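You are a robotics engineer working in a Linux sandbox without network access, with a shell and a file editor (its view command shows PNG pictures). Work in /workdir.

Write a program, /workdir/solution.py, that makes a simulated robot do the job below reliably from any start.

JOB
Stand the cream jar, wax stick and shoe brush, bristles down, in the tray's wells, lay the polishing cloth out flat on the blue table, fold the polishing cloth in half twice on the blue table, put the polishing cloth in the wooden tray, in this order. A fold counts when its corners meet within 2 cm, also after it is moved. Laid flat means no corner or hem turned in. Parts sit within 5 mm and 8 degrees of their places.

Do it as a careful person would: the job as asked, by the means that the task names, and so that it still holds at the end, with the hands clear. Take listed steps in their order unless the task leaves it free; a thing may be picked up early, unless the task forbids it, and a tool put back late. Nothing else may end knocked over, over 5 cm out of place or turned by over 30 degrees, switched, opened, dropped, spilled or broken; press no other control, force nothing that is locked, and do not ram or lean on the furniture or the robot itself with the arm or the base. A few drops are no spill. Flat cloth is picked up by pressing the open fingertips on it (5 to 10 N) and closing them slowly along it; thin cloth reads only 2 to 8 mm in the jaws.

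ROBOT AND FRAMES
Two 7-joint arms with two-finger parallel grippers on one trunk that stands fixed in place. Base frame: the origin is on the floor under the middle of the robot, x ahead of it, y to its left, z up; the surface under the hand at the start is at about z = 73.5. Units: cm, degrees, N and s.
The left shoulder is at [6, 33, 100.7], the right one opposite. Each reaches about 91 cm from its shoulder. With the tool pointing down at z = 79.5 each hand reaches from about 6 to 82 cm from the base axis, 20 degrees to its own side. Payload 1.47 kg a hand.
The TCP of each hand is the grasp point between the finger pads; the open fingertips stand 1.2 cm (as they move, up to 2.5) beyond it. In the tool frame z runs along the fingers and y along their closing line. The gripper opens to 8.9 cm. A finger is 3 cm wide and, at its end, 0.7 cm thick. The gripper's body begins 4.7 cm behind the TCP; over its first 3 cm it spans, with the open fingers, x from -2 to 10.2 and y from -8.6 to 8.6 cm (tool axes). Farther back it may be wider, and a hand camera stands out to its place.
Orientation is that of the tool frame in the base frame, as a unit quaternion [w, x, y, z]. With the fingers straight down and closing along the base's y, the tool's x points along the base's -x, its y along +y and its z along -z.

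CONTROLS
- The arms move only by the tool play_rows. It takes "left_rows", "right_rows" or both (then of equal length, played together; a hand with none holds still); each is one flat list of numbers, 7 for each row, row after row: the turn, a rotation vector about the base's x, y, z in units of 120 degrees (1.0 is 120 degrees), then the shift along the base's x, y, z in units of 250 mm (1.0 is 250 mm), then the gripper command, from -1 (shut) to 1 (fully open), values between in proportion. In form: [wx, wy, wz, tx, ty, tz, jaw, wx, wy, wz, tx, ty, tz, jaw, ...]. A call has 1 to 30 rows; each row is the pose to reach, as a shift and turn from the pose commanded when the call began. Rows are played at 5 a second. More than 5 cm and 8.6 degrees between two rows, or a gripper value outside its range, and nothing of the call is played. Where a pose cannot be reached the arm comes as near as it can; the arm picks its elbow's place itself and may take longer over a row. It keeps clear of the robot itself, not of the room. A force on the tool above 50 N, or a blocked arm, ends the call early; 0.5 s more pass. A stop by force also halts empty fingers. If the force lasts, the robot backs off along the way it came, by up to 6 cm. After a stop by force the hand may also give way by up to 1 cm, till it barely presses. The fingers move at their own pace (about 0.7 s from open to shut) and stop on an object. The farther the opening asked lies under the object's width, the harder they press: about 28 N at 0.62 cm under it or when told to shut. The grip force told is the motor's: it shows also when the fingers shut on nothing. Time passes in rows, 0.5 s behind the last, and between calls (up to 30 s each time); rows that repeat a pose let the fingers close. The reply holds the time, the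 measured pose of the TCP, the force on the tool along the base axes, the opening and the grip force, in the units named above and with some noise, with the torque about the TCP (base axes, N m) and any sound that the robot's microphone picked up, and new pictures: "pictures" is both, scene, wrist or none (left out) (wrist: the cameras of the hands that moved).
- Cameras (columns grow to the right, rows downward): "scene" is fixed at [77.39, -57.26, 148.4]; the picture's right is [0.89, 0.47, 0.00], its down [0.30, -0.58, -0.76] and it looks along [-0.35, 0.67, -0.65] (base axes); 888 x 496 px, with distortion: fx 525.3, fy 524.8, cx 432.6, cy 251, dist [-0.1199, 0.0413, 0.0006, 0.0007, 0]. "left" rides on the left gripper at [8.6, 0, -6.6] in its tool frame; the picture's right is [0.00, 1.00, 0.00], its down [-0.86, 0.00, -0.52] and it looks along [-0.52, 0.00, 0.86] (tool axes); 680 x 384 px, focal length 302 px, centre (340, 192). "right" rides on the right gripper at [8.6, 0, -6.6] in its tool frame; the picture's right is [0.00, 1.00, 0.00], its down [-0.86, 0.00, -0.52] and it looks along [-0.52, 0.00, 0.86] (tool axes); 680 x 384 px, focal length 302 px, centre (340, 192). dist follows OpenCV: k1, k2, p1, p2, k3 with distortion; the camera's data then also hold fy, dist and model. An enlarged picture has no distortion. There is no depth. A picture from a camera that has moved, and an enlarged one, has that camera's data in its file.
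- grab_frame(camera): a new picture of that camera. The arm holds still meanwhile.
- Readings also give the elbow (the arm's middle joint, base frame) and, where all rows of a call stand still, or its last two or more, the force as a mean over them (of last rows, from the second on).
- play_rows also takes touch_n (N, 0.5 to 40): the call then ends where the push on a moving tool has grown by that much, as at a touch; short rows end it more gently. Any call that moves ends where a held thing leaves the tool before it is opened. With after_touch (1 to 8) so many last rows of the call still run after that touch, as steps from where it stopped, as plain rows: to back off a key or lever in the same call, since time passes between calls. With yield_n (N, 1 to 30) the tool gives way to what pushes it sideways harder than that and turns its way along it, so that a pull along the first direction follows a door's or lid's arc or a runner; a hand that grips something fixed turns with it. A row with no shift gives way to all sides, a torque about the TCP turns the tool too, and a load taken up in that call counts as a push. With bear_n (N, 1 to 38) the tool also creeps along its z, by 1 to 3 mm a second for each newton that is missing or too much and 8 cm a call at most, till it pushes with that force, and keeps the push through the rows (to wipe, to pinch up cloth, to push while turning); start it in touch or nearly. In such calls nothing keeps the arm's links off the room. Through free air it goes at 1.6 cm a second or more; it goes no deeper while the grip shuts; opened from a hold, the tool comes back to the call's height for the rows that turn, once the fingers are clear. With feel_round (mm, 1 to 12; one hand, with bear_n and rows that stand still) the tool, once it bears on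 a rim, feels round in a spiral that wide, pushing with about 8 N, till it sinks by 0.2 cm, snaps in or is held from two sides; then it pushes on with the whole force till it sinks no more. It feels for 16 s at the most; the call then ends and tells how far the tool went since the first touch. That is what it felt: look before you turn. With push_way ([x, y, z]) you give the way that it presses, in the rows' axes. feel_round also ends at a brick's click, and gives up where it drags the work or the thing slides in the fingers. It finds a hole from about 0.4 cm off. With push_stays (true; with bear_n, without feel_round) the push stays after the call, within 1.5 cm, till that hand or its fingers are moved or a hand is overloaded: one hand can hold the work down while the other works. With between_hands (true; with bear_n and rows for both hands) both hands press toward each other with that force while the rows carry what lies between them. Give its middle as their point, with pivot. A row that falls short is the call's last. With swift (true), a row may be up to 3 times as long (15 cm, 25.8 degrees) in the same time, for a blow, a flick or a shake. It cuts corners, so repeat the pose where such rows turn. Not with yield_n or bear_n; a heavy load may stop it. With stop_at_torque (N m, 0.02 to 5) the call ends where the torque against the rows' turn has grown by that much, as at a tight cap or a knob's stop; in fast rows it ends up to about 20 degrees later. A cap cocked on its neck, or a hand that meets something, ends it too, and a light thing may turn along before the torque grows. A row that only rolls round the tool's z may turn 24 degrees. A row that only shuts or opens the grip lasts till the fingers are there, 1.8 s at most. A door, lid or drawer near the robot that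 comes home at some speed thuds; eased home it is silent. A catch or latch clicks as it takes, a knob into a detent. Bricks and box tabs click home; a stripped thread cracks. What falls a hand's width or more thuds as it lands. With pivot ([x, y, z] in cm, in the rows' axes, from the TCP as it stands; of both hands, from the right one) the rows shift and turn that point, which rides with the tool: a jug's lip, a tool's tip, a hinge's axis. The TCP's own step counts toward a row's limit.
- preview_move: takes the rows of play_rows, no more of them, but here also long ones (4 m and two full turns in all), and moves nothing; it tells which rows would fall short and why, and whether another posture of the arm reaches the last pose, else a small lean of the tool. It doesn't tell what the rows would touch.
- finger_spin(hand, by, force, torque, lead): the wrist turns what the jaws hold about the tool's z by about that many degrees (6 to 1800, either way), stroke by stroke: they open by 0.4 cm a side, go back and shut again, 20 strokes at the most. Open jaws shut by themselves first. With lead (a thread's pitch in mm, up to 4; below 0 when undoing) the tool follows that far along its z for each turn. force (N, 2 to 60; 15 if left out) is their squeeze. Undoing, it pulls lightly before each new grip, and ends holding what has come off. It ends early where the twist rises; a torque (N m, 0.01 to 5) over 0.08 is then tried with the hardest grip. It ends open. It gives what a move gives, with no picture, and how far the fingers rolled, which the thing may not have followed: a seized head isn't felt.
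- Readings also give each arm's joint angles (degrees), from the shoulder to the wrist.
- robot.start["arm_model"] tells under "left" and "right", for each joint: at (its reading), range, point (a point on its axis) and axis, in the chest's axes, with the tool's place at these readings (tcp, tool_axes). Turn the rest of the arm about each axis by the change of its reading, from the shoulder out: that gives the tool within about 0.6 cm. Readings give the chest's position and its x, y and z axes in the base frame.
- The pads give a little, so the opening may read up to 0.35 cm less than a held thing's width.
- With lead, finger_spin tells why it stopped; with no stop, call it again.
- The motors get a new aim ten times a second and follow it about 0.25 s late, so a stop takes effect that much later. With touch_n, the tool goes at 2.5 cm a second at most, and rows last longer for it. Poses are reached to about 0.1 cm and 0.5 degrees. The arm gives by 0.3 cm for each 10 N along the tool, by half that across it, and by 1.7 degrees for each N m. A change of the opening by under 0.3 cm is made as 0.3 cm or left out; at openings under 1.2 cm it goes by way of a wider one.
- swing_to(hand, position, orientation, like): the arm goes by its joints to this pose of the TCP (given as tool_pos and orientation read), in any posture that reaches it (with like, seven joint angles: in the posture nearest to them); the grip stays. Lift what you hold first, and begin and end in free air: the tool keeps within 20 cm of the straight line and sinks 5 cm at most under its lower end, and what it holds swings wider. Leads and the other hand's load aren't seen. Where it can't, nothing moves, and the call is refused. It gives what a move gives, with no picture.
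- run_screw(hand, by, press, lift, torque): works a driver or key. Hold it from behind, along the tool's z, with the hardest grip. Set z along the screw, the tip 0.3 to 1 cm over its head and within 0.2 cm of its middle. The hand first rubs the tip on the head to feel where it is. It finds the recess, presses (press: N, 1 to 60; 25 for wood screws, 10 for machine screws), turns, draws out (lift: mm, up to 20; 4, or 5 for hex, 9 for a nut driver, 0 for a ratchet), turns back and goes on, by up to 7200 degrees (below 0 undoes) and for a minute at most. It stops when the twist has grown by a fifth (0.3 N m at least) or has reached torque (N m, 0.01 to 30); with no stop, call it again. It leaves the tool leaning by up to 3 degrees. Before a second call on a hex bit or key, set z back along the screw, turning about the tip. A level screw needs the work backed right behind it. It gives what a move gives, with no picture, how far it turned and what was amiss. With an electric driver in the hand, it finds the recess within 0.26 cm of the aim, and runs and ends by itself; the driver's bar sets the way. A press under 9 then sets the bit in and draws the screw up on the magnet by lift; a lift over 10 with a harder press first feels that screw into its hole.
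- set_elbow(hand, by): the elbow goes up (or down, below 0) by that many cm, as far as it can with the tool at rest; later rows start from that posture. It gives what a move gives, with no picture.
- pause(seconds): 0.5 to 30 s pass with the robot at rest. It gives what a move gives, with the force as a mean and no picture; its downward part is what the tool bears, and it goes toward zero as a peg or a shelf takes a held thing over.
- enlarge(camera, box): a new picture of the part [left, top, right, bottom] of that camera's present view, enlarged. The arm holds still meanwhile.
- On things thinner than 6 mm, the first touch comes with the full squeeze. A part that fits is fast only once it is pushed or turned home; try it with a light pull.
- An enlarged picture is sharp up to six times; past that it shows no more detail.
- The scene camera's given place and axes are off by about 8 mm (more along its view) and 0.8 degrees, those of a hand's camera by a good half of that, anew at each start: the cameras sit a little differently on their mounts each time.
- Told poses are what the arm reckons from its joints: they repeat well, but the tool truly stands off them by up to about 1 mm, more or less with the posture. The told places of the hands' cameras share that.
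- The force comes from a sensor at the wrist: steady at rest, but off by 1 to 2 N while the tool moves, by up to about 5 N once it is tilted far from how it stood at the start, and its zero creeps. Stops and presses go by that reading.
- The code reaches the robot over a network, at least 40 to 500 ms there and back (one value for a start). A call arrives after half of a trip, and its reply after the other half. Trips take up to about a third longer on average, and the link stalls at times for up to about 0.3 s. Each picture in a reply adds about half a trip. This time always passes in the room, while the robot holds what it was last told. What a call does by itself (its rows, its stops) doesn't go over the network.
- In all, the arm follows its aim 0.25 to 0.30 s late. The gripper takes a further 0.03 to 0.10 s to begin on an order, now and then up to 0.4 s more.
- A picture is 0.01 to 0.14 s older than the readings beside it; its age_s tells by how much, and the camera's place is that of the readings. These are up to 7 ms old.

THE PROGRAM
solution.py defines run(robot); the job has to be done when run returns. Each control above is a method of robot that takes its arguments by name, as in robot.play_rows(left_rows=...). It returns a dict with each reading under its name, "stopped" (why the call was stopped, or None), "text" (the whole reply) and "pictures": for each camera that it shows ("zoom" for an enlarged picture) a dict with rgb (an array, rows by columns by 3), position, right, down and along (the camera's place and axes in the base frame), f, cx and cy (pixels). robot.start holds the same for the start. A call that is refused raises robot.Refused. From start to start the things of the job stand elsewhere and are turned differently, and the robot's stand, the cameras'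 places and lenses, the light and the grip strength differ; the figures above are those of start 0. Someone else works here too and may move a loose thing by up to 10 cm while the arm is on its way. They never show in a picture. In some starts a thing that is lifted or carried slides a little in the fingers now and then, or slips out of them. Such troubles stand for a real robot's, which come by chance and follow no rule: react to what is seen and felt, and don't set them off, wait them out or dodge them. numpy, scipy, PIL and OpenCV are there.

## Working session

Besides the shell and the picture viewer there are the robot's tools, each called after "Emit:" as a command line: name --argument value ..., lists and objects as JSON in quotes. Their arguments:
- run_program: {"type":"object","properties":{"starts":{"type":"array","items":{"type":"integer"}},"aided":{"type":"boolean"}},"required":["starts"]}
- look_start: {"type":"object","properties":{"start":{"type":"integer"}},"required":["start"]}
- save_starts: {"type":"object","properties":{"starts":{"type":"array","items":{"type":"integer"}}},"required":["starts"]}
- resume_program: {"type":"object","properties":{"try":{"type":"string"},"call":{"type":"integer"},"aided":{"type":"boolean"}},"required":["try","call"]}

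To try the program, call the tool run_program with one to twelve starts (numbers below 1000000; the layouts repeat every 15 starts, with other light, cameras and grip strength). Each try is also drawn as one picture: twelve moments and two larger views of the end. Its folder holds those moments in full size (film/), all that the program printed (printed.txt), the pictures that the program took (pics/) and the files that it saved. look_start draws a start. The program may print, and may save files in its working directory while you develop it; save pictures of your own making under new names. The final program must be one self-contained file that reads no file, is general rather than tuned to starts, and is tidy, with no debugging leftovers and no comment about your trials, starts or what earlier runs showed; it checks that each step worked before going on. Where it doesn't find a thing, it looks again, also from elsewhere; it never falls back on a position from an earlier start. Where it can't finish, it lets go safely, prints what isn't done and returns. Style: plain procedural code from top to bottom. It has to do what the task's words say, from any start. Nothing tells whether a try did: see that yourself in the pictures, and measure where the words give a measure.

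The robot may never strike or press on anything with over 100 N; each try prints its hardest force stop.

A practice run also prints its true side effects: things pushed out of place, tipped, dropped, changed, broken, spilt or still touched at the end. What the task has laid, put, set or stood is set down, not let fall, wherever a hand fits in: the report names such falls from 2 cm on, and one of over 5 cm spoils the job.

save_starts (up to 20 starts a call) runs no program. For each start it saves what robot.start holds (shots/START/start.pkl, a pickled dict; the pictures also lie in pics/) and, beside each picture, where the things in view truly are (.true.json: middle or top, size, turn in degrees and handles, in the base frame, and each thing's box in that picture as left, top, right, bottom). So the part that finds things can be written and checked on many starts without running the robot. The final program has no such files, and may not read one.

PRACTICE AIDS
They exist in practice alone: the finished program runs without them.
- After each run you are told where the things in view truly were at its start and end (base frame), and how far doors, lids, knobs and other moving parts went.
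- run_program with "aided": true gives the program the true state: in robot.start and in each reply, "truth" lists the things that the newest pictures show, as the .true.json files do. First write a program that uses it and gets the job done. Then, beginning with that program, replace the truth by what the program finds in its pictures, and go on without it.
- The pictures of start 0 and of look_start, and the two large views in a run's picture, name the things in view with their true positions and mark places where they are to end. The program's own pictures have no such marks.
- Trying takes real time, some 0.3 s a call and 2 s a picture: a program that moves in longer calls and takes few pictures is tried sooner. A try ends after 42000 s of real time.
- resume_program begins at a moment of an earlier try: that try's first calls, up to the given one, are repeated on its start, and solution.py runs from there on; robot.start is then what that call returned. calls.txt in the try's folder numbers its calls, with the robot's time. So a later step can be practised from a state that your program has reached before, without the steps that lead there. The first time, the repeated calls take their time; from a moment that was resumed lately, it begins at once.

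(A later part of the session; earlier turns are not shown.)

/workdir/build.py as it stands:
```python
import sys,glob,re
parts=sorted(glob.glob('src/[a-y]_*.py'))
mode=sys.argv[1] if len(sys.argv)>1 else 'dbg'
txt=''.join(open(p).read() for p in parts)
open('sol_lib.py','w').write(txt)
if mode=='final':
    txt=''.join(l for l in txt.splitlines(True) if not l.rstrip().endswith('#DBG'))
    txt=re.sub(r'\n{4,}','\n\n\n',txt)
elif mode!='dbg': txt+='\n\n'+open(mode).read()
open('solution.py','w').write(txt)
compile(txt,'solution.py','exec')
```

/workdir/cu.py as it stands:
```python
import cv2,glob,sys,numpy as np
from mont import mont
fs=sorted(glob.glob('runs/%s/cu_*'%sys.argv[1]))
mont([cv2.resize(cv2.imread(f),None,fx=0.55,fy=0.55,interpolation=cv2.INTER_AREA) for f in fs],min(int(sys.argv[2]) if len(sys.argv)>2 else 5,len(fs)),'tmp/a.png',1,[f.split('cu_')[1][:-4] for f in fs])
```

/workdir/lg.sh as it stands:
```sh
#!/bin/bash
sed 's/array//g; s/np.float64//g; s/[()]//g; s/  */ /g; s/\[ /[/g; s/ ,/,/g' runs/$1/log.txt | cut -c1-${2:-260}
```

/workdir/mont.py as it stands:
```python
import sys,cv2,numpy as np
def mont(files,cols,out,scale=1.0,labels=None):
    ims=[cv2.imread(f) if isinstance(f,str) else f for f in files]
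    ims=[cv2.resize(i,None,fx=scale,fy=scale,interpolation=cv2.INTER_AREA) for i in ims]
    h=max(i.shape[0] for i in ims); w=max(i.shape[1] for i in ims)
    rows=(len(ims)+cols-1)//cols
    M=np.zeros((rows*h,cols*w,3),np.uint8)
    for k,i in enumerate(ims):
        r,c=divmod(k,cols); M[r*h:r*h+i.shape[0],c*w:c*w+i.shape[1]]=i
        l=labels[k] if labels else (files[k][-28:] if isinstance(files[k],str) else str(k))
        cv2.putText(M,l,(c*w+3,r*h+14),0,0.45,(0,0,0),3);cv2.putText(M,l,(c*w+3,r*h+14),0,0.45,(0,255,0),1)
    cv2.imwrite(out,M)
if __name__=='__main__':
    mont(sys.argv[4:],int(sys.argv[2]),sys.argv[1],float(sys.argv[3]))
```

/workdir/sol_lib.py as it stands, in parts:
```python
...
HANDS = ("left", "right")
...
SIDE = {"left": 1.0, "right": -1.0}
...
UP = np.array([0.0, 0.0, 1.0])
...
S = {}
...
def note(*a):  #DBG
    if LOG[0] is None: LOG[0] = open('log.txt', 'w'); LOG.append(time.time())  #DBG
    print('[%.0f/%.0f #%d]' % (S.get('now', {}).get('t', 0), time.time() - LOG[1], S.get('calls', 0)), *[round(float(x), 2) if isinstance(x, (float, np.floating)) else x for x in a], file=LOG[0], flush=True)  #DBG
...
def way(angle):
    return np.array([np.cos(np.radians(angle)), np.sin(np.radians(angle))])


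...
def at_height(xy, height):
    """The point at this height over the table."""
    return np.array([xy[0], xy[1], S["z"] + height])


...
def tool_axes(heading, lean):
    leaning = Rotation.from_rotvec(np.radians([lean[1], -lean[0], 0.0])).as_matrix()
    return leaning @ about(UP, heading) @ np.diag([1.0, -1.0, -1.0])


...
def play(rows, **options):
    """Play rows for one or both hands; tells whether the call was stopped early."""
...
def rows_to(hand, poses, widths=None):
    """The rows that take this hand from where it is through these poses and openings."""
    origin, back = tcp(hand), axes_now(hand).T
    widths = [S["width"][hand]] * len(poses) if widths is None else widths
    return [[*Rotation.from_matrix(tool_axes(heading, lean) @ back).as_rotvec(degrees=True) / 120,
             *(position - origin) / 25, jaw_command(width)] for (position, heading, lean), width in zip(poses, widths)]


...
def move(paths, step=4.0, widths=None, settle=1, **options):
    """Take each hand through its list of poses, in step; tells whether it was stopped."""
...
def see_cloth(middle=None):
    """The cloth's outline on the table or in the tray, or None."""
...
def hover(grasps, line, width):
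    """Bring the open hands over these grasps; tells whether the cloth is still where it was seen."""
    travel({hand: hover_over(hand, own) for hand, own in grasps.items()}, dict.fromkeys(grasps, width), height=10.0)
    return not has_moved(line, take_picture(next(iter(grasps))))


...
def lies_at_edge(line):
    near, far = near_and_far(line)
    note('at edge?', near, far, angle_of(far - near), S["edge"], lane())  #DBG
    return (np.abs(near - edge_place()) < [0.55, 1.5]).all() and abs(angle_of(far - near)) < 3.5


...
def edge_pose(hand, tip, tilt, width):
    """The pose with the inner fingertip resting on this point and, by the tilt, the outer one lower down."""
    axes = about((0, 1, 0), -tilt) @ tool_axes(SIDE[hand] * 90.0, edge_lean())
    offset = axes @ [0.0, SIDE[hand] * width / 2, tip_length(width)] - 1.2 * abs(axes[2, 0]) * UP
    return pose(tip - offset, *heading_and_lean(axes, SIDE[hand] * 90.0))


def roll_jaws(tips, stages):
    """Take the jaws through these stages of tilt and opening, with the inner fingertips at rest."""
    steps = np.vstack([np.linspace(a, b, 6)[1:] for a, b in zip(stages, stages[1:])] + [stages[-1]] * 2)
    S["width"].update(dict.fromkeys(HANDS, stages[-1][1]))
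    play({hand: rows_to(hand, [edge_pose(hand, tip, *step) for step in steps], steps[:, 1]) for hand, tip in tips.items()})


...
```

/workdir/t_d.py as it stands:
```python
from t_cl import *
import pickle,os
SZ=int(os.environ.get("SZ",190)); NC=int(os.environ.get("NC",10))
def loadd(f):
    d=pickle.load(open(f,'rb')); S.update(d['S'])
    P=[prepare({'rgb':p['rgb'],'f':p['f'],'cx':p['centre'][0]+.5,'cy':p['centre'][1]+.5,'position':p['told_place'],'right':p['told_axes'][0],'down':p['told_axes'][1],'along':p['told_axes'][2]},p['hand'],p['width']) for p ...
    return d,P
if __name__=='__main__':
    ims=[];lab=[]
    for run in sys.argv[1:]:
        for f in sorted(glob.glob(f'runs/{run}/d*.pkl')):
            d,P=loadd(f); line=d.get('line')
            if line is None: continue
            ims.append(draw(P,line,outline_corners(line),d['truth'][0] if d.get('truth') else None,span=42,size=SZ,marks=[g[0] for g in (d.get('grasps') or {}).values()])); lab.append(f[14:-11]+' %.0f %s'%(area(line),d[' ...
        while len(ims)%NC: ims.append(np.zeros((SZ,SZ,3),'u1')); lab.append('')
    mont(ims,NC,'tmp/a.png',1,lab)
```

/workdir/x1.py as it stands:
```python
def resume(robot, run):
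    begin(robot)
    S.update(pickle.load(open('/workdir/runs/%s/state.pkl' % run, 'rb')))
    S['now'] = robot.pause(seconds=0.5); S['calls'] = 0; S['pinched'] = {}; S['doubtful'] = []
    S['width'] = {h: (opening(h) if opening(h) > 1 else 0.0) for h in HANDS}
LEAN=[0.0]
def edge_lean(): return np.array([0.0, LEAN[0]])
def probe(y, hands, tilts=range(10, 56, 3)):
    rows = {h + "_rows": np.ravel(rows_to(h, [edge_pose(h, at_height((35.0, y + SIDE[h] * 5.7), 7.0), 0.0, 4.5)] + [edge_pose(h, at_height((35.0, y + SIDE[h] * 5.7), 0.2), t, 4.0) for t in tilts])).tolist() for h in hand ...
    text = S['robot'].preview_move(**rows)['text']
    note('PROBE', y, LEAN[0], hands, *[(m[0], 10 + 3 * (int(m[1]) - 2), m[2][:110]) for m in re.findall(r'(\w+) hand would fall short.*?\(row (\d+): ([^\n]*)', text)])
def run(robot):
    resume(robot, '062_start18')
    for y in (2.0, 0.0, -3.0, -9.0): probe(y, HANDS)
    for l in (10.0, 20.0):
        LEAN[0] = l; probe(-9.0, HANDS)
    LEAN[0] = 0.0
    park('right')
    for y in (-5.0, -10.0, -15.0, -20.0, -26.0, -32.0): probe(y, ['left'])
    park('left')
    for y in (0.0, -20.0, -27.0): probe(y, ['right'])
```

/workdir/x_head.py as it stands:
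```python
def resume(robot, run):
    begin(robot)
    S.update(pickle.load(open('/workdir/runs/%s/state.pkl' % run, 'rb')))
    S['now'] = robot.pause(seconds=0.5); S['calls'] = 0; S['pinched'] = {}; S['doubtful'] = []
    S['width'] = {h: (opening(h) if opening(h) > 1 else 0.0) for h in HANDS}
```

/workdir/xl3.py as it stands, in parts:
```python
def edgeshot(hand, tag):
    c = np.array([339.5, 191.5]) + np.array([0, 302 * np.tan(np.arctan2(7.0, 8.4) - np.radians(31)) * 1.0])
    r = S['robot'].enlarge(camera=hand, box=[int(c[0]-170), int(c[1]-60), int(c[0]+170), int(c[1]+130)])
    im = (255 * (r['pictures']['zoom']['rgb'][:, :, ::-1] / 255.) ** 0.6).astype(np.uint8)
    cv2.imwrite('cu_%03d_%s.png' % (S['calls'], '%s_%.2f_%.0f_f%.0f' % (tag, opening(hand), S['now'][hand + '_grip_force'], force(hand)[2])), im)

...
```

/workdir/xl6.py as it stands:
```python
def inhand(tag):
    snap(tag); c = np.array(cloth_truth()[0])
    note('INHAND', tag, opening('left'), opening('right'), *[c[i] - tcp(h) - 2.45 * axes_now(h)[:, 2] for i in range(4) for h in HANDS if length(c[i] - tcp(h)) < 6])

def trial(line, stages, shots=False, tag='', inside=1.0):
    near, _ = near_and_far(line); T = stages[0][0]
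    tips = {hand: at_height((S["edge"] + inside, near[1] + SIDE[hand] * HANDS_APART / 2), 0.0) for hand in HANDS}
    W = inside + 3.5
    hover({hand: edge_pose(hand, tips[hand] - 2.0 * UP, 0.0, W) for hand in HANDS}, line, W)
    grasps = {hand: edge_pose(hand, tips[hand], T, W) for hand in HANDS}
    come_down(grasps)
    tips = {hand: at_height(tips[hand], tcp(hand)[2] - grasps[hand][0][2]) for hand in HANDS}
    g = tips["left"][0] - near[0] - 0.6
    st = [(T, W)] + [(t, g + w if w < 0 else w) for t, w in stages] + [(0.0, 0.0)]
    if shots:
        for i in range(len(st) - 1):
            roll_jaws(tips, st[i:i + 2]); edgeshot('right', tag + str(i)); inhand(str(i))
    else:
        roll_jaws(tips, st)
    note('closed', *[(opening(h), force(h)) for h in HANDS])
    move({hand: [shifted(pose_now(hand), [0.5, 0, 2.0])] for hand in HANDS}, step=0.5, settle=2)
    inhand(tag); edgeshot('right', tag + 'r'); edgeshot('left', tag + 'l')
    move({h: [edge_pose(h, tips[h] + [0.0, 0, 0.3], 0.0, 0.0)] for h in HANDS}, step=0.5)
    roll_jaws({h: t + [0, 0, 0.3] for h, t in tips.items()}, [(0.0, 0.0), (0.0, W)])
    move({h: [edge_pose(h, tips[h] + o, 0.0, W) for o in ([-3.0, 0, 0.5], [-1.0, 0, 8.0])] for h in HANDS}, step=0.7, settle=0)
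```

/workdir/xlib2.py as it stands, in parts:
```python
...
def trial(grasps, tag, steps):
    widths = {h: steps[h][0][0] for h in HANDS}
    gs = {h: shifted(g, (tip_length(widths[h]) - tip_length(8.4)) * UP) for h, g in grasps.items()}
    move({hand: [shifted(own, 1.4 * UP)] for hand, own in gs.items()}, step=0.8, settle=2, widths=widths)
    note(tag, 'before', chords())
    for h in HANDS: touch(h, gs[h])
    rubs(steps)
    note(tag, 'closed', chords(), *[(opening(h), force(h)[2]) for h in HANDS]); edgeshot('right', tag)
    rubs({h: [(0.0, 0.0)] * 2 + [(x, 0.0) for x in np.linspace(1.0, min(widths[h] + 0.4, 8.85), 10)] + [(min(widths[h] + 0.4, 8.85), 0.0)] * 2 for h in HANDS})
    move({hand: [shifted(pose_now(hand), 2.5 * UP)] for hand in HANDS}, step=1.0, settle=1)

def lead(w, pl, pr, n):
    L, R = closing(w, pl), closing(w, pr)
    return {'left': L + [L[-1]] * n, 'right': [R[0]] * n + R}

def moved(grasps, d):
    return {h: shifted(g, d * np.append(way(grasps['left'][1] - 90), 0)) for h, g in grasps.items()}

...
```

```bash
cd /workdir && python3 - <<'E'
t=open('xl6.py').read()
t=t.replace('''    g = tips["left"][0] - near[0] - 0.6
    st = [(T, W)] + [(t, g + w if w < 0 else w) for t, w in stages] + [(0.0, 0.0)]
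    if shots:
        for i in range(len(st) - 1):
            roll_jaws(tips, st[i:i + 2]); edgeshot('right', tag + str(i)); inhand(str(i))
    else:
        roll_jaws(tips, st)
''','''    st = {}
    for h in HANDS:
        o = S['edge'] - line[np.abs(line[:, 1] - tips[h][1]) < 1.2, 0].min()
        g = np.array([inside + o, 0.2 + 0.2 * o * o]) @ way(T); note('jut', h, o, g)
        st[h] = [(T, W)] + [(t, max(g + w, (inside + 0.25) / way(t)[0]) if w < 0 else w) for t, w in stages] + [(0.0, 0.0)]
    note('arms', *[(S['now'][h + '_joint angles']) for h in HANDS])
    if shots:
        for i in range(len(st['left']) - 1):
            roll3(tips, {h: s[i:i + 2] for h, s in st.items()}); edgeshot('right', tag + str(i)); inhand(str(i))
    else:
        roll3(tips, st)
''')
t=t.replace('[-3.0, 0, 0.5], [-1.0, 0, 8.0]','[-1.8, 0, 0.8], [-1.0, 0, 8.0]')
t+='''
def roll3(tips, st):
    rows = {}
    for hand, stages in st.items():
        steps = np.vstack([np.linspace(a, b, 6)[1:] for a, b in zip(stages, stages[1:])] + [stages[-1]] * 2)
        S["width"][hand] = stages[-1][1]
        rows[hand] = rows_to(hand, [edge_pose(hand, tips[hand], *step) for step in steps], steps[:, 1])
    play(rows)
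'''
open('xl6.py','w').write(t)
E
cat x_head.py xl3.py xl6.py - > x1.py <<'E'
def edge_lean(): return np.array([0.0, 12.0])
A = [(38.0, -0.3), (19.0, -0.5), (0.0, -0.7)]
def run(robot):
    resume(robot, '062_start18')
    for k in range(3):
        line = see_cloth(); lies_at_edge(line)
        trial(line, A, k == 0, 'a%d' % k)
    see_cloth()
E
python3 build.py x1.py
```

```text
(no output)
```

Emit:
resume_program --try "062_start18" --call 204 --aided true

```text
start 18: the program crashed; ended at 492 s after 22 calls; force stops 0; side effects: care cloth is still touched; picture: runs/066_start18/film.png
truly, at the start (base frame, cm): shoe brush middle [75.7, -3.3, 75.2], turned -40.0 degrees; cream jar middle [71.9, -20.2, 75.5], turned 167.0 degrees; wax stick middle [52.4, -11.0, 76.4], turned 103.0 degrees; polishing cloth middle [67.2, -18.1, 75.4], its own corners [[65.7, -7.0, 73.6], [68.6, -16.3, 73.6], [76.6, -29.5, 74.0], [58.5, -17.2, 73.7]], 29% lying open; blue table top [59.0, -9.5, 73.5], turned 0.0 degrees; wooden tray top [48.5, 10.0, 74.1], turned -90.0 degrees; ninth strap end middle [58.6, -48.8, 82.3], turned to 125.0 degrees (shut 0.0, open 125.0); first strap end middle [62.2, -48.3, 82.2], turned to 125.0 degrees (shut 0.0, open 125.0); second strap end middle [64.5, -48.3, 82.2], turned to 125.0 degrees (shut 0.0, open 125.0); eighth strap end middle [58.6, -55.2, 82.3], turned to 125.0 degrees (shut 0.0, open 125.0); third strap end middle [67.0, -48.7, 82.2], turned to 125.0 degrees (shut 0.0, open 125.0); seventh strap end middle [62.9, -55.6, 82.2], turned to 125.0 degrees (shut 0.0, open 125.0); moulded upper middle [61.2, -52.1, 78.1], turned 0.0 degrees; sixth strap end middle [65.4, -55.2, 82.2], turned to 125.0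 degrees (shut 0.0, open 125.0); fourth strap end middle [68.9, -51.2, 82.2], turned to 125.0 degrees (shut 0.0, open 125.0); fifth strap end middle [67.5, -53.8, 82.2], turned to 125.0 degrees (shut 0.0, open 125.0)
truly, at the end (base frame, cm): shoe brush middle [61.7, 14.7, 75.8], turned -90.0 degrees; cream jar middle [61.8, 7.1, 76.1], turned -119.0 degrees; wax stick middle [61.8, 2.1, 77.0], turned 14.0 degrees; polishing cloth middle [47.2, -11.1, 73.7], its own corners [[61.6, -18.0, 73.6], [32.9, -18.3, 73.3], [32.4, -18.2, 73.3], [61.5, -18.3, 74.1]], 50% lying open; blue table top [59.0, -9.5, 73.5], turned 0.0 degrees; wooden tray top [48.5, 10.0, 74.1], turned -90.0 degrees; wooden tray middle [52.0, 10.0, 74.8], turned -90.0 degrees; small punch middle [35.4, 30.0, 76.5], turned -90.0 degrees; small punch middle [39.8, 30.0, 76.5], turned -90.0 degrees; small punch middle [44.2, 30.0, 76.5], turned -90.0 degrees; punch rack middle [42.0, 32.0, 74.6], turned -90.0 degrees; medium punch middle [48.6, 30.0, 76.5], turned -90.0 degrees; medium punch middle [33.2, 34.0, 76.5], turned -90.0 degrees; medium punch middle [37.6, 34.0, 76.5], turned -90.0 degrees; large punch middle [42.0, 34.0, 76.5], turned -90.0 degrees; medium punch middle [46.4, 34.0, 76.5], turned -90.0 degrees
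truly, parts that move: ninth strap end turns from 0 (shut) to 125 (open) degrees: 125 at the start, 125 to 125 on the way, 125 at the end; first strap end turns from 0 (shut) to 125 (open) degrees: 125 at the start, 125 to 125 on the way, 125 at the end; second strap end turns from 0 (shut) to 125 (open) degrees: 125 at the start, 125 to 125 on the way, 125 at the end; eighth strap end turns from 0 (shut) to 125 (open) degrees: 125 at the start, 125 to 125 on the way, 125 at the end; third strap end turns from 0 (shut) to 125 (open) degrees: 125 at the start, 125 to 125 on the way, 125 at the end; seventh strap end turns from 0 (shut) to 125 (open) degrees: 125 at the start, 125 to 125 on the way, 125 at the end; sixth strap end turns from 0 (shut) to 125 (open) degrees: 125 at the start, 125 to 125 on the way, 125 at the end; fourth strap end turns from 0 (shut) to 125 (open) degrees: 125 at the start, 125 to 125 on the way, 125 at the end
Traceback (most recent call last):
  File "solution.py", line 1914, in run
    trial(line, A, k == 0, 'a%d' % k)
    ~~~~~^^^^^^^^^^^^^^^^^^^^^^^^^^^^
  File "solution.py", line 1891, in trial
    roll3(tips, {h: s[i:i + 2] for h, s in st.items()}); edgeshot('right', tag + str(i)); inhand(str(i))
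    ~~~~~^^^^^^^^^^^^^^^^^^^^^^^^^^^^^^^^^^^^^^^^^^^^^^
  File "solution.py", line 1907, in roll3
    play(rows)
    ~~~~^^^^^^
  File "solution.py", line 204, in play
    S["now"] = S["robot"].play_rows(pictures="none", **flat, **options)
               ~~~~~~~~~~~~~~~~~~~~^^^^^^^^^^^^^^^^^^^^^^^^^^^^^^^^^^^^
Refused: row 1 steps farther than a row can; nothing moved
```

```bash
cd /workdir; ./lg.sh 066_start18 250 | grep -E "INHAND|arms|closed|!!|jut|LOOK|touched" ; python3 cu.py 066_start18 4
```

```text
[466/0 #3] LOOK [[61.6, -18.0, 73.6], [33.0, -18.4, 73.4], [32.5, -18.3, 73.3], [61.5, -18.3, 74.1]], 0.5, 74.5
[477/6 #6] !! right hand out of reach, approached as far as the arm can: row 11 row 11: the arm would meet the robot's body; short by 0.7 cm and 4.0 degrees
[478/7 #7] !! right hand out of reach, approached as far as the arm can: row 1 row 1: the arm would meet the robot's body; short by 0.6 cm and 4.0 degrees
[479/8 #8] !! right hand out of reach, approached as far as the arm can: row 1 row 1: the arm would meet the robot's body; short by 0.6 cm and 4.0 degrees
[480/9 #9] !! right hand out of reach, approached as far as the arm can: row 1 row 1: the arm would meet the robot's body; short by 0.6 cm and 4.0 degrees
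[484/18 #11] !! right hand out of reach, approached as far as the arm can: row 2 row 2: the arm would meet the robot's body; short by 0.4 cm and 1.0 degrees
[485/22 #12] !! right hand out of reach, approached as far as the arm can: row 1 row 1: the arm would meet the robot's body; short by 0.7 cm and 2.0 degrees
[486/26 #13] !! right hand out of reach, approached as far as the arm can: row 1 row 1: the arm would meet the robot's body; short by 0.5 cm and 1.0 degrees
[487/30 #14] !! right hand out of reach, approached as far as the arm can: row 1 row 1: the arm would meet the robot's body; short by 0.5 cm and 1.0 degrees
[487/30 #14] touched [0.02, -0.02, 0.03], 1.0 [0.13, -0., 2.59], -1.8
[487/30 #14] jut left 2.29 3.36
[487/30 #14] jut right 1.99 2.97
[487/30 #14] arms [130.4, 51.2, -57.8, 131.0, 6.4, 24.8, 170.3] [35.0, 10.6, 7.7, 181.1, 16.8, -44.0, 113.3]
[488/36 #15] !! right hand out of reach, approached as far as the arm can: row 1 row 1: the arm would meet the robot's body; short by 0.1 cm and 8.0 degrees
[488/40 #15] INHAND 0 4.29 4.16 [-0.25 -1.72 -1.25] [-0.75 -1.62 -1.35]
[491/47 #16] !! right hand out of reach, approached as far as the arm can: row 1 row 1: the arm would meet the robot's body; short by 1.0 cm and 4.0 degrees
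[491/51 #16] INHAND 1 3.07 2.69 [-0.36 -1.62 -1.35] [-0.86 -1.52 -1.35]
```

View /workdir/tmp/a.png

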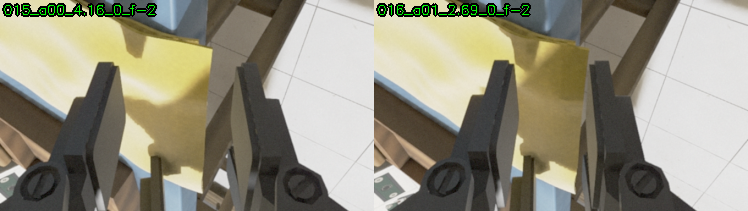

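```bash
cd /workdir && cat >> xl6.py <<'E'

def swing(hand, p, like):
    x, y, z, w = Rotation.from_matrix(tool_axes(*p[1:])).as_quat()
    try:
        S['now'] = S['robot'].swing_to(hand=hand, position=p[0].tolist(), orientation=[w, x, y, z], like=like)
        note('swung', hand, S['now'][hand + '_joint angles'], S['now'][hand + '_elbow'])
    except S['robot'].Refused as e: note('swung refused', hand, str(e)[:200])
E
cat x_head.py xl3.py xl6.py - > x1.py <<'E'
LEAN=[0.0]
def edge_lean(): return np.array([0.0, LEAN[0]])
def P(h, y, z, t, w=4.0): return edge_pose(h, at_height((35.0, y + SIDE[h] * 5.7), z), t, w)
def probe(y, T):
    rows = {h + "_rows": np.ravel(rows_to(h, [P(h, y, 7.0, 19.0), P(h, y, 4.0, T), P(h, y, 0.2, T)] + [P(h, y, 0.2, t, 2.0) for t in np.linspace(T, 0, 6)] + [P(h, y, 12.0, 0.0, 0.0)])).tolist() for h in HANDS}
    text = S['robot'].preview_move(**rows)['text']
    note('PROBE', y, LEAN[0], T, *[(m[0], m[1], m[2][:70]) for m in re.findall(r'(\w+) hand would fall short.*?\(row (\d+): ([^\n]*)', text)])
def run(robot):
    resume(robot, '062_start18')
    LEAN[0] = 8.0
    for h in HANDS[::-1]: swing(h, P(h, -10.5, 8.0, 19.0), [122, 30, -60, 150, 10, 5, 135])
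    for l in (0.0, 4.0, 8.0, 12.0):
        LEAN[0] = l
        for T in (30, 38): probe(-10.5, T); probe(-9.0, T)
    LEAN[0] = 0.0
    for y in (-3, 0): probe(y, 38)
E
python3 build.py x1.py
```

```text
(no output)
```

Emit:
resume_program --try "062_start18" --call 204 --aided true

```text
start 18: the program ran to its end; ended at 478 s after 21 calls; force stops 0; side effects: none; picture: runs/067_start18/film.png
truly, at the start (base frame, cm): shoe brush middle [75.7, -3.3, 75.2], turned -40.0 degrees; cream jar middle [71.9, -20.2, 75.5], turned 167.0 degrees; wax stick middle [52.4, -11.0, 76.4], turned 103.0 degrees; polishing cloth middle [67.2, -18.1, 75.4], its own corners [[65.7, -7.0, 73.6], [68.6, -16.3, 73.6], [76.6, -29.5, 74.0], [58.5, -17.2, 73.7]], 29% lying open; blue table top [59.0, -9.5, 73.5], turned 0.0 degrees; wooden tray top [48.5, 10.0, 74.1], turned -90.0 degrees; ninth strap end middle [58.6, -48.8, 82.3], turned to 125.0 degrees (shut 0.0, open 125.0); first strap end middle [62.2, -48.3, 82.2], turned to 125.0 degrees (shut 0.0, open 125.0); second strap end middle [64.5, -48.3, 82.2], turned to 125.0 degrees (shut 0.0, open 125.0); eighth strap end middle [58.6, -55.2, 82.3], turned to 125.0 degrees (shut 0.0, open 125.0); third strap end middle [67.0, -48.7, 82.2], turned to 125.0 degrees (shut 0.0, open 125.0); seventh strap end middle [62.9, -55.6, 82.2], turned to 125.0 degrees (shut 0.0, open 125.0); moulded upper middle [61.2, -52.1, 78.1], turned 0.0 degrees; sixth strap end middle [65.4, -55.2, 82.2], turned to 125.0 degrees (shut 0.0, open 125.0); fourth strap end middle [68.9, -51.2, 82.2], turned to 125.0 degrees (shut 0.0, open 125.0); fifth strap end middle [67.5, -53.8, 82.2], turned to 125.0 degrees (shut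 0.0, open 125.0)
truly, at the end (base frame, cm): shoe brush middle [61.7, 14.7, 75.8], turned -90.0 degrees; cream jar middle [61.8, 7.1, 76.1], turned -119.0 degrees; wax stick middle [61.8, 2.1, 77.0], turned 14.0 degrees; polishing cloth middle [47.2, -11.1, 73.7], its own corners [[61.6, -18.0, 73.6], [33.0, -18.4, 73.4], [32.5, -18.3, 73.3], [61.5, -18.3, 74.1]], 50% lying open; blue table top [59.0, -9.5, 73.5], turned 0.0 degrees; wooden tray top [48.5, 10.0, 74.1], turned -90.0 degrees; wooden tray middle [52.0, 10.0, 74.8], turned -90.0 degrees; small punch middle [35.4, 30.0, 76.5], turned -90.0 degrees; small punch middle [39.8, 30.0, 76.5], turned -90.0 degrees; small punch middle [44.2, 30.0, 76.5], turned -90.0 degrees; medium punch middle [48.6, 30.0, 76.5], turned -90.0 degrees; punch rack middle [42.0, 32.0, 74.6], turned -90.0 degrees; medium punch middle [33.2, 34.0, 76.5], turned -90.0 degrees; medium punch middle [37.6, 34.0, 76.5], turned -90.0 degrees; large punch middle [42.0, 34.0, 76.5], turned -90.0 degrees; medium punch middle [46.4, 34.0, 76.5], turned -90.0 degrees
truly, parts that move: ninth strap end turns from 0 (shut) to 125 (open) degrees: 125 at the start, 125 to 125 on the way, 125 at the end; first strap end turns from 0 (shut) to 125 (open) degrees: 125 at the start, 125 to 125 on the way, 125 at the end; second strap end turns from 0 (shut) to 125 (open) degrees: 125 at the start, 125 to 125 on the way, 125 at the end; eighth strap end turns from 0 (shut) to 125 (open) degrees: 125 at the start, 125 to 125 on the way, 125 at the end; third strap end turns from 0 (shut) to 125 (open) degrees: 125 at the start, 125 to 125 on the way, 125 at the end; seventh strap end turns from 0 (shut) to 125 (open) degrees: 125 at the start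, 125 to 125 on the way, 125 at the end; sixth strap end turns from 0 (shut) to 125 (open) degrees: 125 at the start, 125 to 125 on the way, 125 at the end; fourth strap end turns from 0 (shut) to 125 (open) degrees: 125 at the start, 125 to 125 on the way, 125 at the end
```

```bash
cd /workdir; ./lg.sh 067_start18 250 | grep -E "PROBE|swung"
```

```text
[469/0 #0] swung right [39.5, -27.3, -14.9, 175.0, -34.0, 13.0, 145.6] [0.01, -39.71, 129.1]
[472/2 #0] swung left [133.5, 31.4, -72.0, 131.0, 14.6, 38.4, 144.4] [-1.79, 17.51, 124.89]
[472/2 #0] PROBE -10.5 0.0 30 'right', '2', "the arm would meet the robot's body; short by 1.3 cm and 4.0 degrees; "
[472/3 #0] PROBE -9.0 0.0 30 'right', '2', "the arm would meet the robot's body; short by 1.3 cm and 4.0 degrees; "
[472/3 #0] PROBE -10.5 0.0 38 'right', '2', "the arm would meet the robot's body; short by 2.3 cm and 11.0 degrees;"
[472/3 #0] PROBE -9.0 0.0 38 'right', '2', "the arm would meet the robot's body; short by 2.2 cm and 10.0 degrees;"
[472/4 #0] PROBE -10.5 4.0 30 'right', '2', "the arm would meet the robot's body; short by 1.4 cm and 4.0 degrees; "
[472/4 #0] PROBE -9.0 4.0 30 'right', '2', "the arm would meet the robot's body; short by 1.3 cm and 4.0 degrees; "
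[472/5 #0] PROBE -10.5 4.0 38 'right', '2', "the arm would meet the robot's body; short by 2.3 cm and 11.0 degrees;"
[472/5 #0] PROBE -9.0 4.0 38 'right', '2', "the arm would meet the robot's body; short by 2.3 cm and 11.0 degrees;"
[472/5 #0] PROBE -10.5 8.0 30 'right', '2', "the arm would meet the robot's body; short by 1.6 cm and 5.0 degrees; "
[472/6 #0] PROBE -9.0 8.0 30 'right', '2', "the arm would meet the robot's body; short by 1.6 cm and 5.0 degrees; "
[472/6 #0] PROBE -10.5 8.0 38 'right', '2', "the arm would meet the robot's body; short by 2.5 cm and 12.0 degrees;"
[472/7 #0] PROBE -9.0 8.0 38 'right', '2', "the arm would meet the robot's body; short by 2.5 cm and 12.0 degrees;"
[472/7 #0] PROBE -10.5 12.0 30 'right', '2', "the arm would meet the robot's body; short by 1.7 cm and 5.0 degrees; "
[472/8 #0] PROBE -9.0 12.0 30
[472/8 #0] PROBE -10.5 12.0 38 'right', '2', "the arm would meet the robot's body; short by 2.6 cm and 12.0 degrees;"
[472/9 #0] PROBE -9.0 12.0 38 'right', '2', "the arm would meet the robot's body; short by 2.7 cm and 12.0 degrees;"
[472/9 #0] PROBE -3 0.0 38 'right', '2', "the arm would meet the robot's body; short by 0.3 cm and 2.0 degrees; "
[472/9 #0] PROBE 0 0.0 38
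```

```bash
cd /workdir && python3 - <<'E'
t=open('xl6.py').read()
t=t.replace('''    hover({hand: edge_pose(hand, tips[hand] - 2.0 * UP, 0.0, W) for hand in HANDS}, line, W)
''','''    lean = LEAN[0]; LEAN[0] = 0.0
    P = {h: [edge_pose(h, at_height((S['edge'] + dx, SIDE[h] * 6.5), z), t, W) for dx, z, t in ((8, 14, 0.0), (1, 5, 10.0), (1, 5, T))] for h in HANDS}
    LEAN[0] = lean
    move(P, widths=dict.fromkeys(HANDS, W)); note('arms', *[(S['now'][h + '_joint angles']) for h in HANDS])
    move({h: [edge_pose(h, tips[h] + 3 * UP, T, W)] for h in HANDS}); note('arms', *[(S['now'][h + '_joint angles']) for h in HANDS])
''')
open('xl6.py','w').write(t)
E
cat x_head.py xl3.py xl6.py - > x1.py <<'E'
LEAN=[12.0]
def edge_lean(): return np.array([0.0, LEAN[0]])
A = [(36.0, -0.45), (18.0, -0.7), (0.0, -1.0)]
def run(robot):
    resume(robot, '062_start18')
    for k in range(3):
        line = see_cloth(); lies_at_edge(line)
        trial(line, A, k == 0, 'a%d' % k)
    see_cloth()
E
python3 build.py x1.py
```

```text
(no output)
```

Emit:
resume_program --try "062_start18" --call 204 --aided true

```text
start 18: the program crashed; ended at 492 s after 20 calls; force stops 0; side effects: care cloth is still touched; picture: runs/068_start18/film.png
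truly, at the start (base frame, cm): shoe brush middle [75.7, -3.3, 75.2], turned -40.0 degrees; cream jar middle [71.9, -20.2, 75.5], turned 167.0 degrees; wax stick middle [52.4, -11.0, 76.4], turned 103.0 degrees; polishing cloth middle [67.2, -18.1, 75.4], its own corners [[65.7, -7.0, 73.6], [68.6, -16.3, 73.6], [76.6, -29.5, 74.0], [58.5, -17.2, 73.7]], 29% lying open; blue table top [59.0, -9.5, 73.5], turned 0.0 degrees; wooden tray top [48.5, 10.0, 74.1], turned -90.0 degrees; ninth strap end middle [58.6, -48.8, 82.3], turned to 125.0 degrees (shut 0.0, open 125.0); first strap end middle [62.2, -48.3, 82.2], turned to 125.0 degrees (shut 0.0, open 125.0); second strap end middle [64.5, -48.3, 82.2], turned to 125.0 degrees (shut 0.0, open 125.0); eighth strap end middle [58.6, -55.2, 82.3], turned to 125.0 degrees (shut 0.0, open 125.0); third strap end middle [67.0, -48.7, 82.2], turned to 125.0 degrees (shut 0.0, open 125.0); seventh strap end middle [62.9, -55.6, 82.2], turned to 125.0 degrees (shut 0.0, open 125.0); moulded upper middle [61.2, -52.1, 78.1], turned 0.0 degrees; sixth strap end middle [65.4, -55.2, 82.2], turned to 125.0 degrees (shut 0.0, open 125.0); fourth strap end middle [68.9, -51.2, 82.2], turned to 125.0 degrees (shut 0.0, open 125.0); fifth strap end middle [67.5, -53.8, 82.2], turned to 125.0 degrees (shut 0.0, open 125.0)
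truly, at the end (base frame, cm): shoe brush middle [61.7, 14.7, 75.8], turned -90.0 degrees; cream jar middle [61.8, 7.1, 76.1], turned -119.0 degrees; wax stick middle [61.8, 2.1, 77.0], turned 14.0 degrees; polishing cloth middle [47.0, -11.4, 73.7], its own corners [[61.7, -18.0, 73.6], [32.6, -18.6, 73.7], [32.1, -18.6, 74.1], [61.5, -18.3, 74.1]], 52% lying open; blue table top [59.0, -9.5, 73.5], turned 0.0 degrees; wooden tray top [48.5, 10.0, 74.1], turned -90.0 degrees; wooden tray middle [52.0, 10.0, 74.8], turned -90.0 degrees; small punch middle [35.4, 30.0, 76.5], turned -90.0 degrees; small punch middle [39.8, 30.0, 76.5], turned -90.0 degrees; small punch middle [44.2, 30.0, 76.5], turned -90.0 degrees; punch rack middle [42.0, 32.0, 74.6], turned -90.0 degrees; medium punch middle [48.6, 30.0, 76.5], turned -90.0 degrees; medium punch middle [33.2, 34.0, 76.5], turned -90.0 degrees; medium punch middle [37.6, 34.0, 76.5], turned -90.0 degrees; large punch middle [42.0, 34.0, 76.5], turned -90.0 degrees; medium punch middle [46.4, 34.0, 76.5], turned -90.0 degrees
truly, parts that move: ninth strap end turns from 0 (shut) to 125 (open) degrees: 125 at the start, 125 to 125 on the way, 125 at the end; first strap end turns from 0 (shut) to 125 (open) degrees: 125 at the start, 125 to 125 on the way, 125 at the end; second strap end turns from 0 (shut) to 125 (open) degrees: 125 at the start, 125 to 125 on the way, 125 at the end; eighth strap end turns from 0 (shut) to 125 (open) degrees: 125 at the start, 125 to 125 on the way, 125 at the end; third strap end turns from 0 (shut) to 125 (open) degrees: 125 at the start, 125 to 125 on the way, 125 at the end; seventh strap end turns from 0 (shut) to 125 (open) degrees: 125 at the start, 125 to 125 on the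 way, 125 at the end; sixth strap end turns from 0 (shut) to 125 (open) degrees: 125 at the start, 125 to 125 on the way, 125 at the end; fourth strap end turns from 0 (shut) to 125 (open) degrees: 125 at the start, 125 to 125 on the way, 125 at the end
Traceback (most recent call last):
  File "solution.py", line 1926, in run
    trial(line, A, k == 0, 'a%d' % k)
    ~~~~~^^^^^^^^^^^^^^^^^^^^^^^^^^^^
  File "solution.py", line 1895, in trial
    roll3(tips, {h: s[i:i + 2] for h, s in st.items()}); edgeshot('right', tag + str(i)); inhand(str(i))
    ~~~~~^^^^^^^^^^^^^^^^^^^^^^^^^^^^^^^^^^^^^^^^^^^^^^
  File "solution.py", line 1911, in roll3
    play(rows)
    ~~~~^^^^^^
  File "solution.py", line 204, in play
    S["now"] = S["robot"].play_rows(pictures="none", **flat, **options)
               ~~~~~~~~~~~~~~~~~~~~^^^^^^^^^^^^^^^^^^^^^^^^^^^^^^^^^^^^
Refused: row 1 steps farther than a row can; nothing moved
```

```bash
cd /workdir; ./lg.sh 068_start18 200 | grep -E "INHAND|arms|closed|!!|jut|LOOK|touched" | head -50; python3 cu.py 068_start18 4
```

```text
[466/0 #3] LOOK [[61.6, -18.0, 73.6], [33.0, -18.4, 73.4], [32.5, -18.3, 73.3], [61.5, -18.3, 74.1]], 0.5, 74.5
[474/5 #4] arms [-30.0, -33.4, 92.5, 164.6, -18.0, -1.9, 175.8] [-29.4, -42.1, 110.3, 158.9, 65.5, 3.6, 112.4]
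[475/6 #5] !! stopped in row 4 left hand: the arm was blocked arm near the other arm; the commanded pose is now the measured one
[475/6 #5] arms [-40.6, -39.0, 110.6, 146.4, -0.9, 15.6, 168.8] [-23.8, -55.5, 107.8, 163.0, 123.1, 18.5, 61.3]
[478/9 #6] !! left hand out of reach, approached as far as the arm can: row 7 row 7: the arm would meet the other arm; short by 0.3 cm and 0.0 degrees
[480/11 #7] !! left hand out of reach, approached as far as the arm can: row 1 row 1: the arm would meet the other arm; short by 0.3 cm and 0.0 degrees
[480/11 #7] !! stopped in row 2 right hand: the arm was blocked arm near the robot's body; the commanded pose is now the measured one
[481/12 #8] !! left hand out of reach, approached as far as the arm can: row 2 row 2: the arm would meet the other arm; short by 0.5 cm and 0.0 degrees
[482/13 #9] !! left hand out of reach, approached as far as the arm can: row 1 row 1: the arm would meet the other arm; short by 0.7 cm and 0.0 degrees
[483/14 #10] !! left hand out of reach, approached as far as the arm can: row 1 row 1: the arm would meet the other arm; short by 0.5 cm and 0.0 degrees
[484/14 #11] !! left hand out of reach, approached as far as the arm can: row 1 row 1: the arm would meet the other arm; short by 0.5 cm and 0.0 degrees
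[487/21 #12] touched [0.13, 2.49, 2.45], 0.3 [0., 0.29, 0.19], -1.0
[487/21 #12] jut left 2.29 3.4
[487/21 #12] jut right 1.99 3.01
[487/21 #12] arms [-44.0, -46.6, 115.9, 138.4, 10.7, 21.7, 162.6] [-25.0, -66.9, 116.7, 168.8, 147.3, 34.6, 47.9]
[488/25 #13] !! left hand out of reach, approached as far as the arm can: row 1 row 1: the arm would meet the other arm; short by 0.3 cm and 0.0 degrees
[488/25 #13] !! stopped in row 2 right hand: the arm was blocked arm near the robot's body; the commanded pose is now the measured one
[488/30 #13] INHAND 0 4.22 4.13 [-0.41 -2.16 1.11] [-1.01 -2.06 1.31]
[491/36 #14] !! right hand out of reach, approached as far as the arm can: row 1 row 1: the arm would meet the robot's body; short by 1.2 cm and 4.0 degrees
[491/40 #14] INHAND 1 2.91 2.75 [-0.98 -2.08 0.65] [-1.48 -2.08 1.05]
```

View /workdir/tmp/a.png

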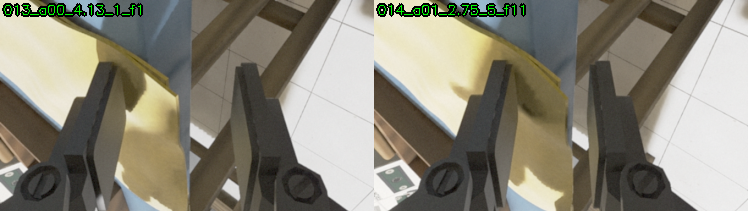

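```bash
cd /workdir && python3 - <<'E'
import re,glob
for run in sorted(glob.glob('runs/062_start*')):
    out=[];on=False
    for l in open(run+'/log.txt'):
        l=re.sub(r'array|np.float64|[()]','',l); b=l.split('] ',1)[1].strip() if '] ' in l else ''
        if b.startswith('arms'): on=True; out.append('|')
        if b.startswith('LOOK'): on=False
        if on and b.startswith(('closed','lifted')): out.append('/'.join(re.findall(r'(\d\.\d+), \[',b)))
        if on and b.startswith('snap carried'): out.append('/'.join(re.findall(r'\], (\d\.\d+)',b[b.index(']]')+3:] if ']]' in b else b)))
    print(run[-2:],' '.join(out).replace('0.','.'))
E
```

```text
15 | .29/.32 .29/.29 .29/.29 .29/.32 | .38/.45 .38/.38 .38/.38 .38/.38 .38/.38
16 | .25/.29 .25/.29 .25/.29 .25/.29 | .4/.4 .4/.4 .4/.4 .4/.4 .4/.36
17 | .28/.36 .28/.25 .28/.25 .28/.25 | .45/.39 .45/.39 .45/.39 .45/.39 .45/.39
18 | 1.15/.35 1.15/.29 | .77/.96 .35/.96 | .7/1.15 .38/1.15 | .03/1.15 .06/1.15 | .45/.93 .35/.93
19 | .32/.27 .32/.27 .32/.27 .32/.27 | .41/.41 .41/.41 .41/.41 .41/.41 .41/.41
20 | .29/.29 .29/.24 .29/.24 .29/.24 | .43/.36 .43/.36 | .41/.36 .36/.36 | .24/.43 .24/.41 | .48/.41 .43/.41 .43/.41 .43/.41 .43/.41
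21 | .2/.28 .2/.28 .2/.28 .2/.28 | .32/.43 .32/.41 | .48/.41 .48/.41 .48/.41 .48/.41 .43/.41
22 | .24/.2 .24/.2 .24/.2 .24/.2 | .4/.44 .4/.4 .4/.4 .4/.4 .4/.4
23 | .59/.27 .24/.27 .24/.27 .24/.27 | .41/.48 .41/.48 .41/.48 .41/.48 .41/.48
24 | .28/.32 .28/.28 .28/.28 .28/.32 | .44/.52 .44/.44 .44/.44 .44/.44 .44/.44
25 | .32/.29 .19/.29 .19/.29 .19/.29 | .38/.99 .38/.93 | .38/1.09 .38/.96 | .38/.48 .38/.35 | .38/.67 .38/.32
29 | .32/.16 .32/.16 | .32/.32 .32/.16 | .28/.2 .28/.2 .28/.2 .28/.2 | .44/.44 .4/.4 .4/.4 .4/.4 .4/.4
```

```bash
cd /workdir && cat > v5.py <<'E'
import sys,glob
from t_d import *
ims=[];lab=[]
for a in sys.argv[2:]:
    for f in sorted(glob.glob(f'runs/{a}/d*_{sys.argv[1]}.pkl'))[-1:]:
        d,P=loadd(f)
        for p in P: ims.append(p['rgb'][:,:,::-1]); lab.append(f[14:-4]+p['hand'])
mont(ims,4,'tmp/a.png',0.55,lab)
E
python3 v5.py far 062_start22 062_start29 062_start24 062_start17; cp tmp/a.png tmp/b.png; python3 v5.py hang 062_start22 062_start29 062_start24 062_start17; python3 -c "
import cv2,numpy as np
cv2.imwrite('tmp/a.png',np.vstack([cv2.imread('tmp/b.png'),cv2.imread('tmp/a.png')]))"
```

```text
(no output)
```

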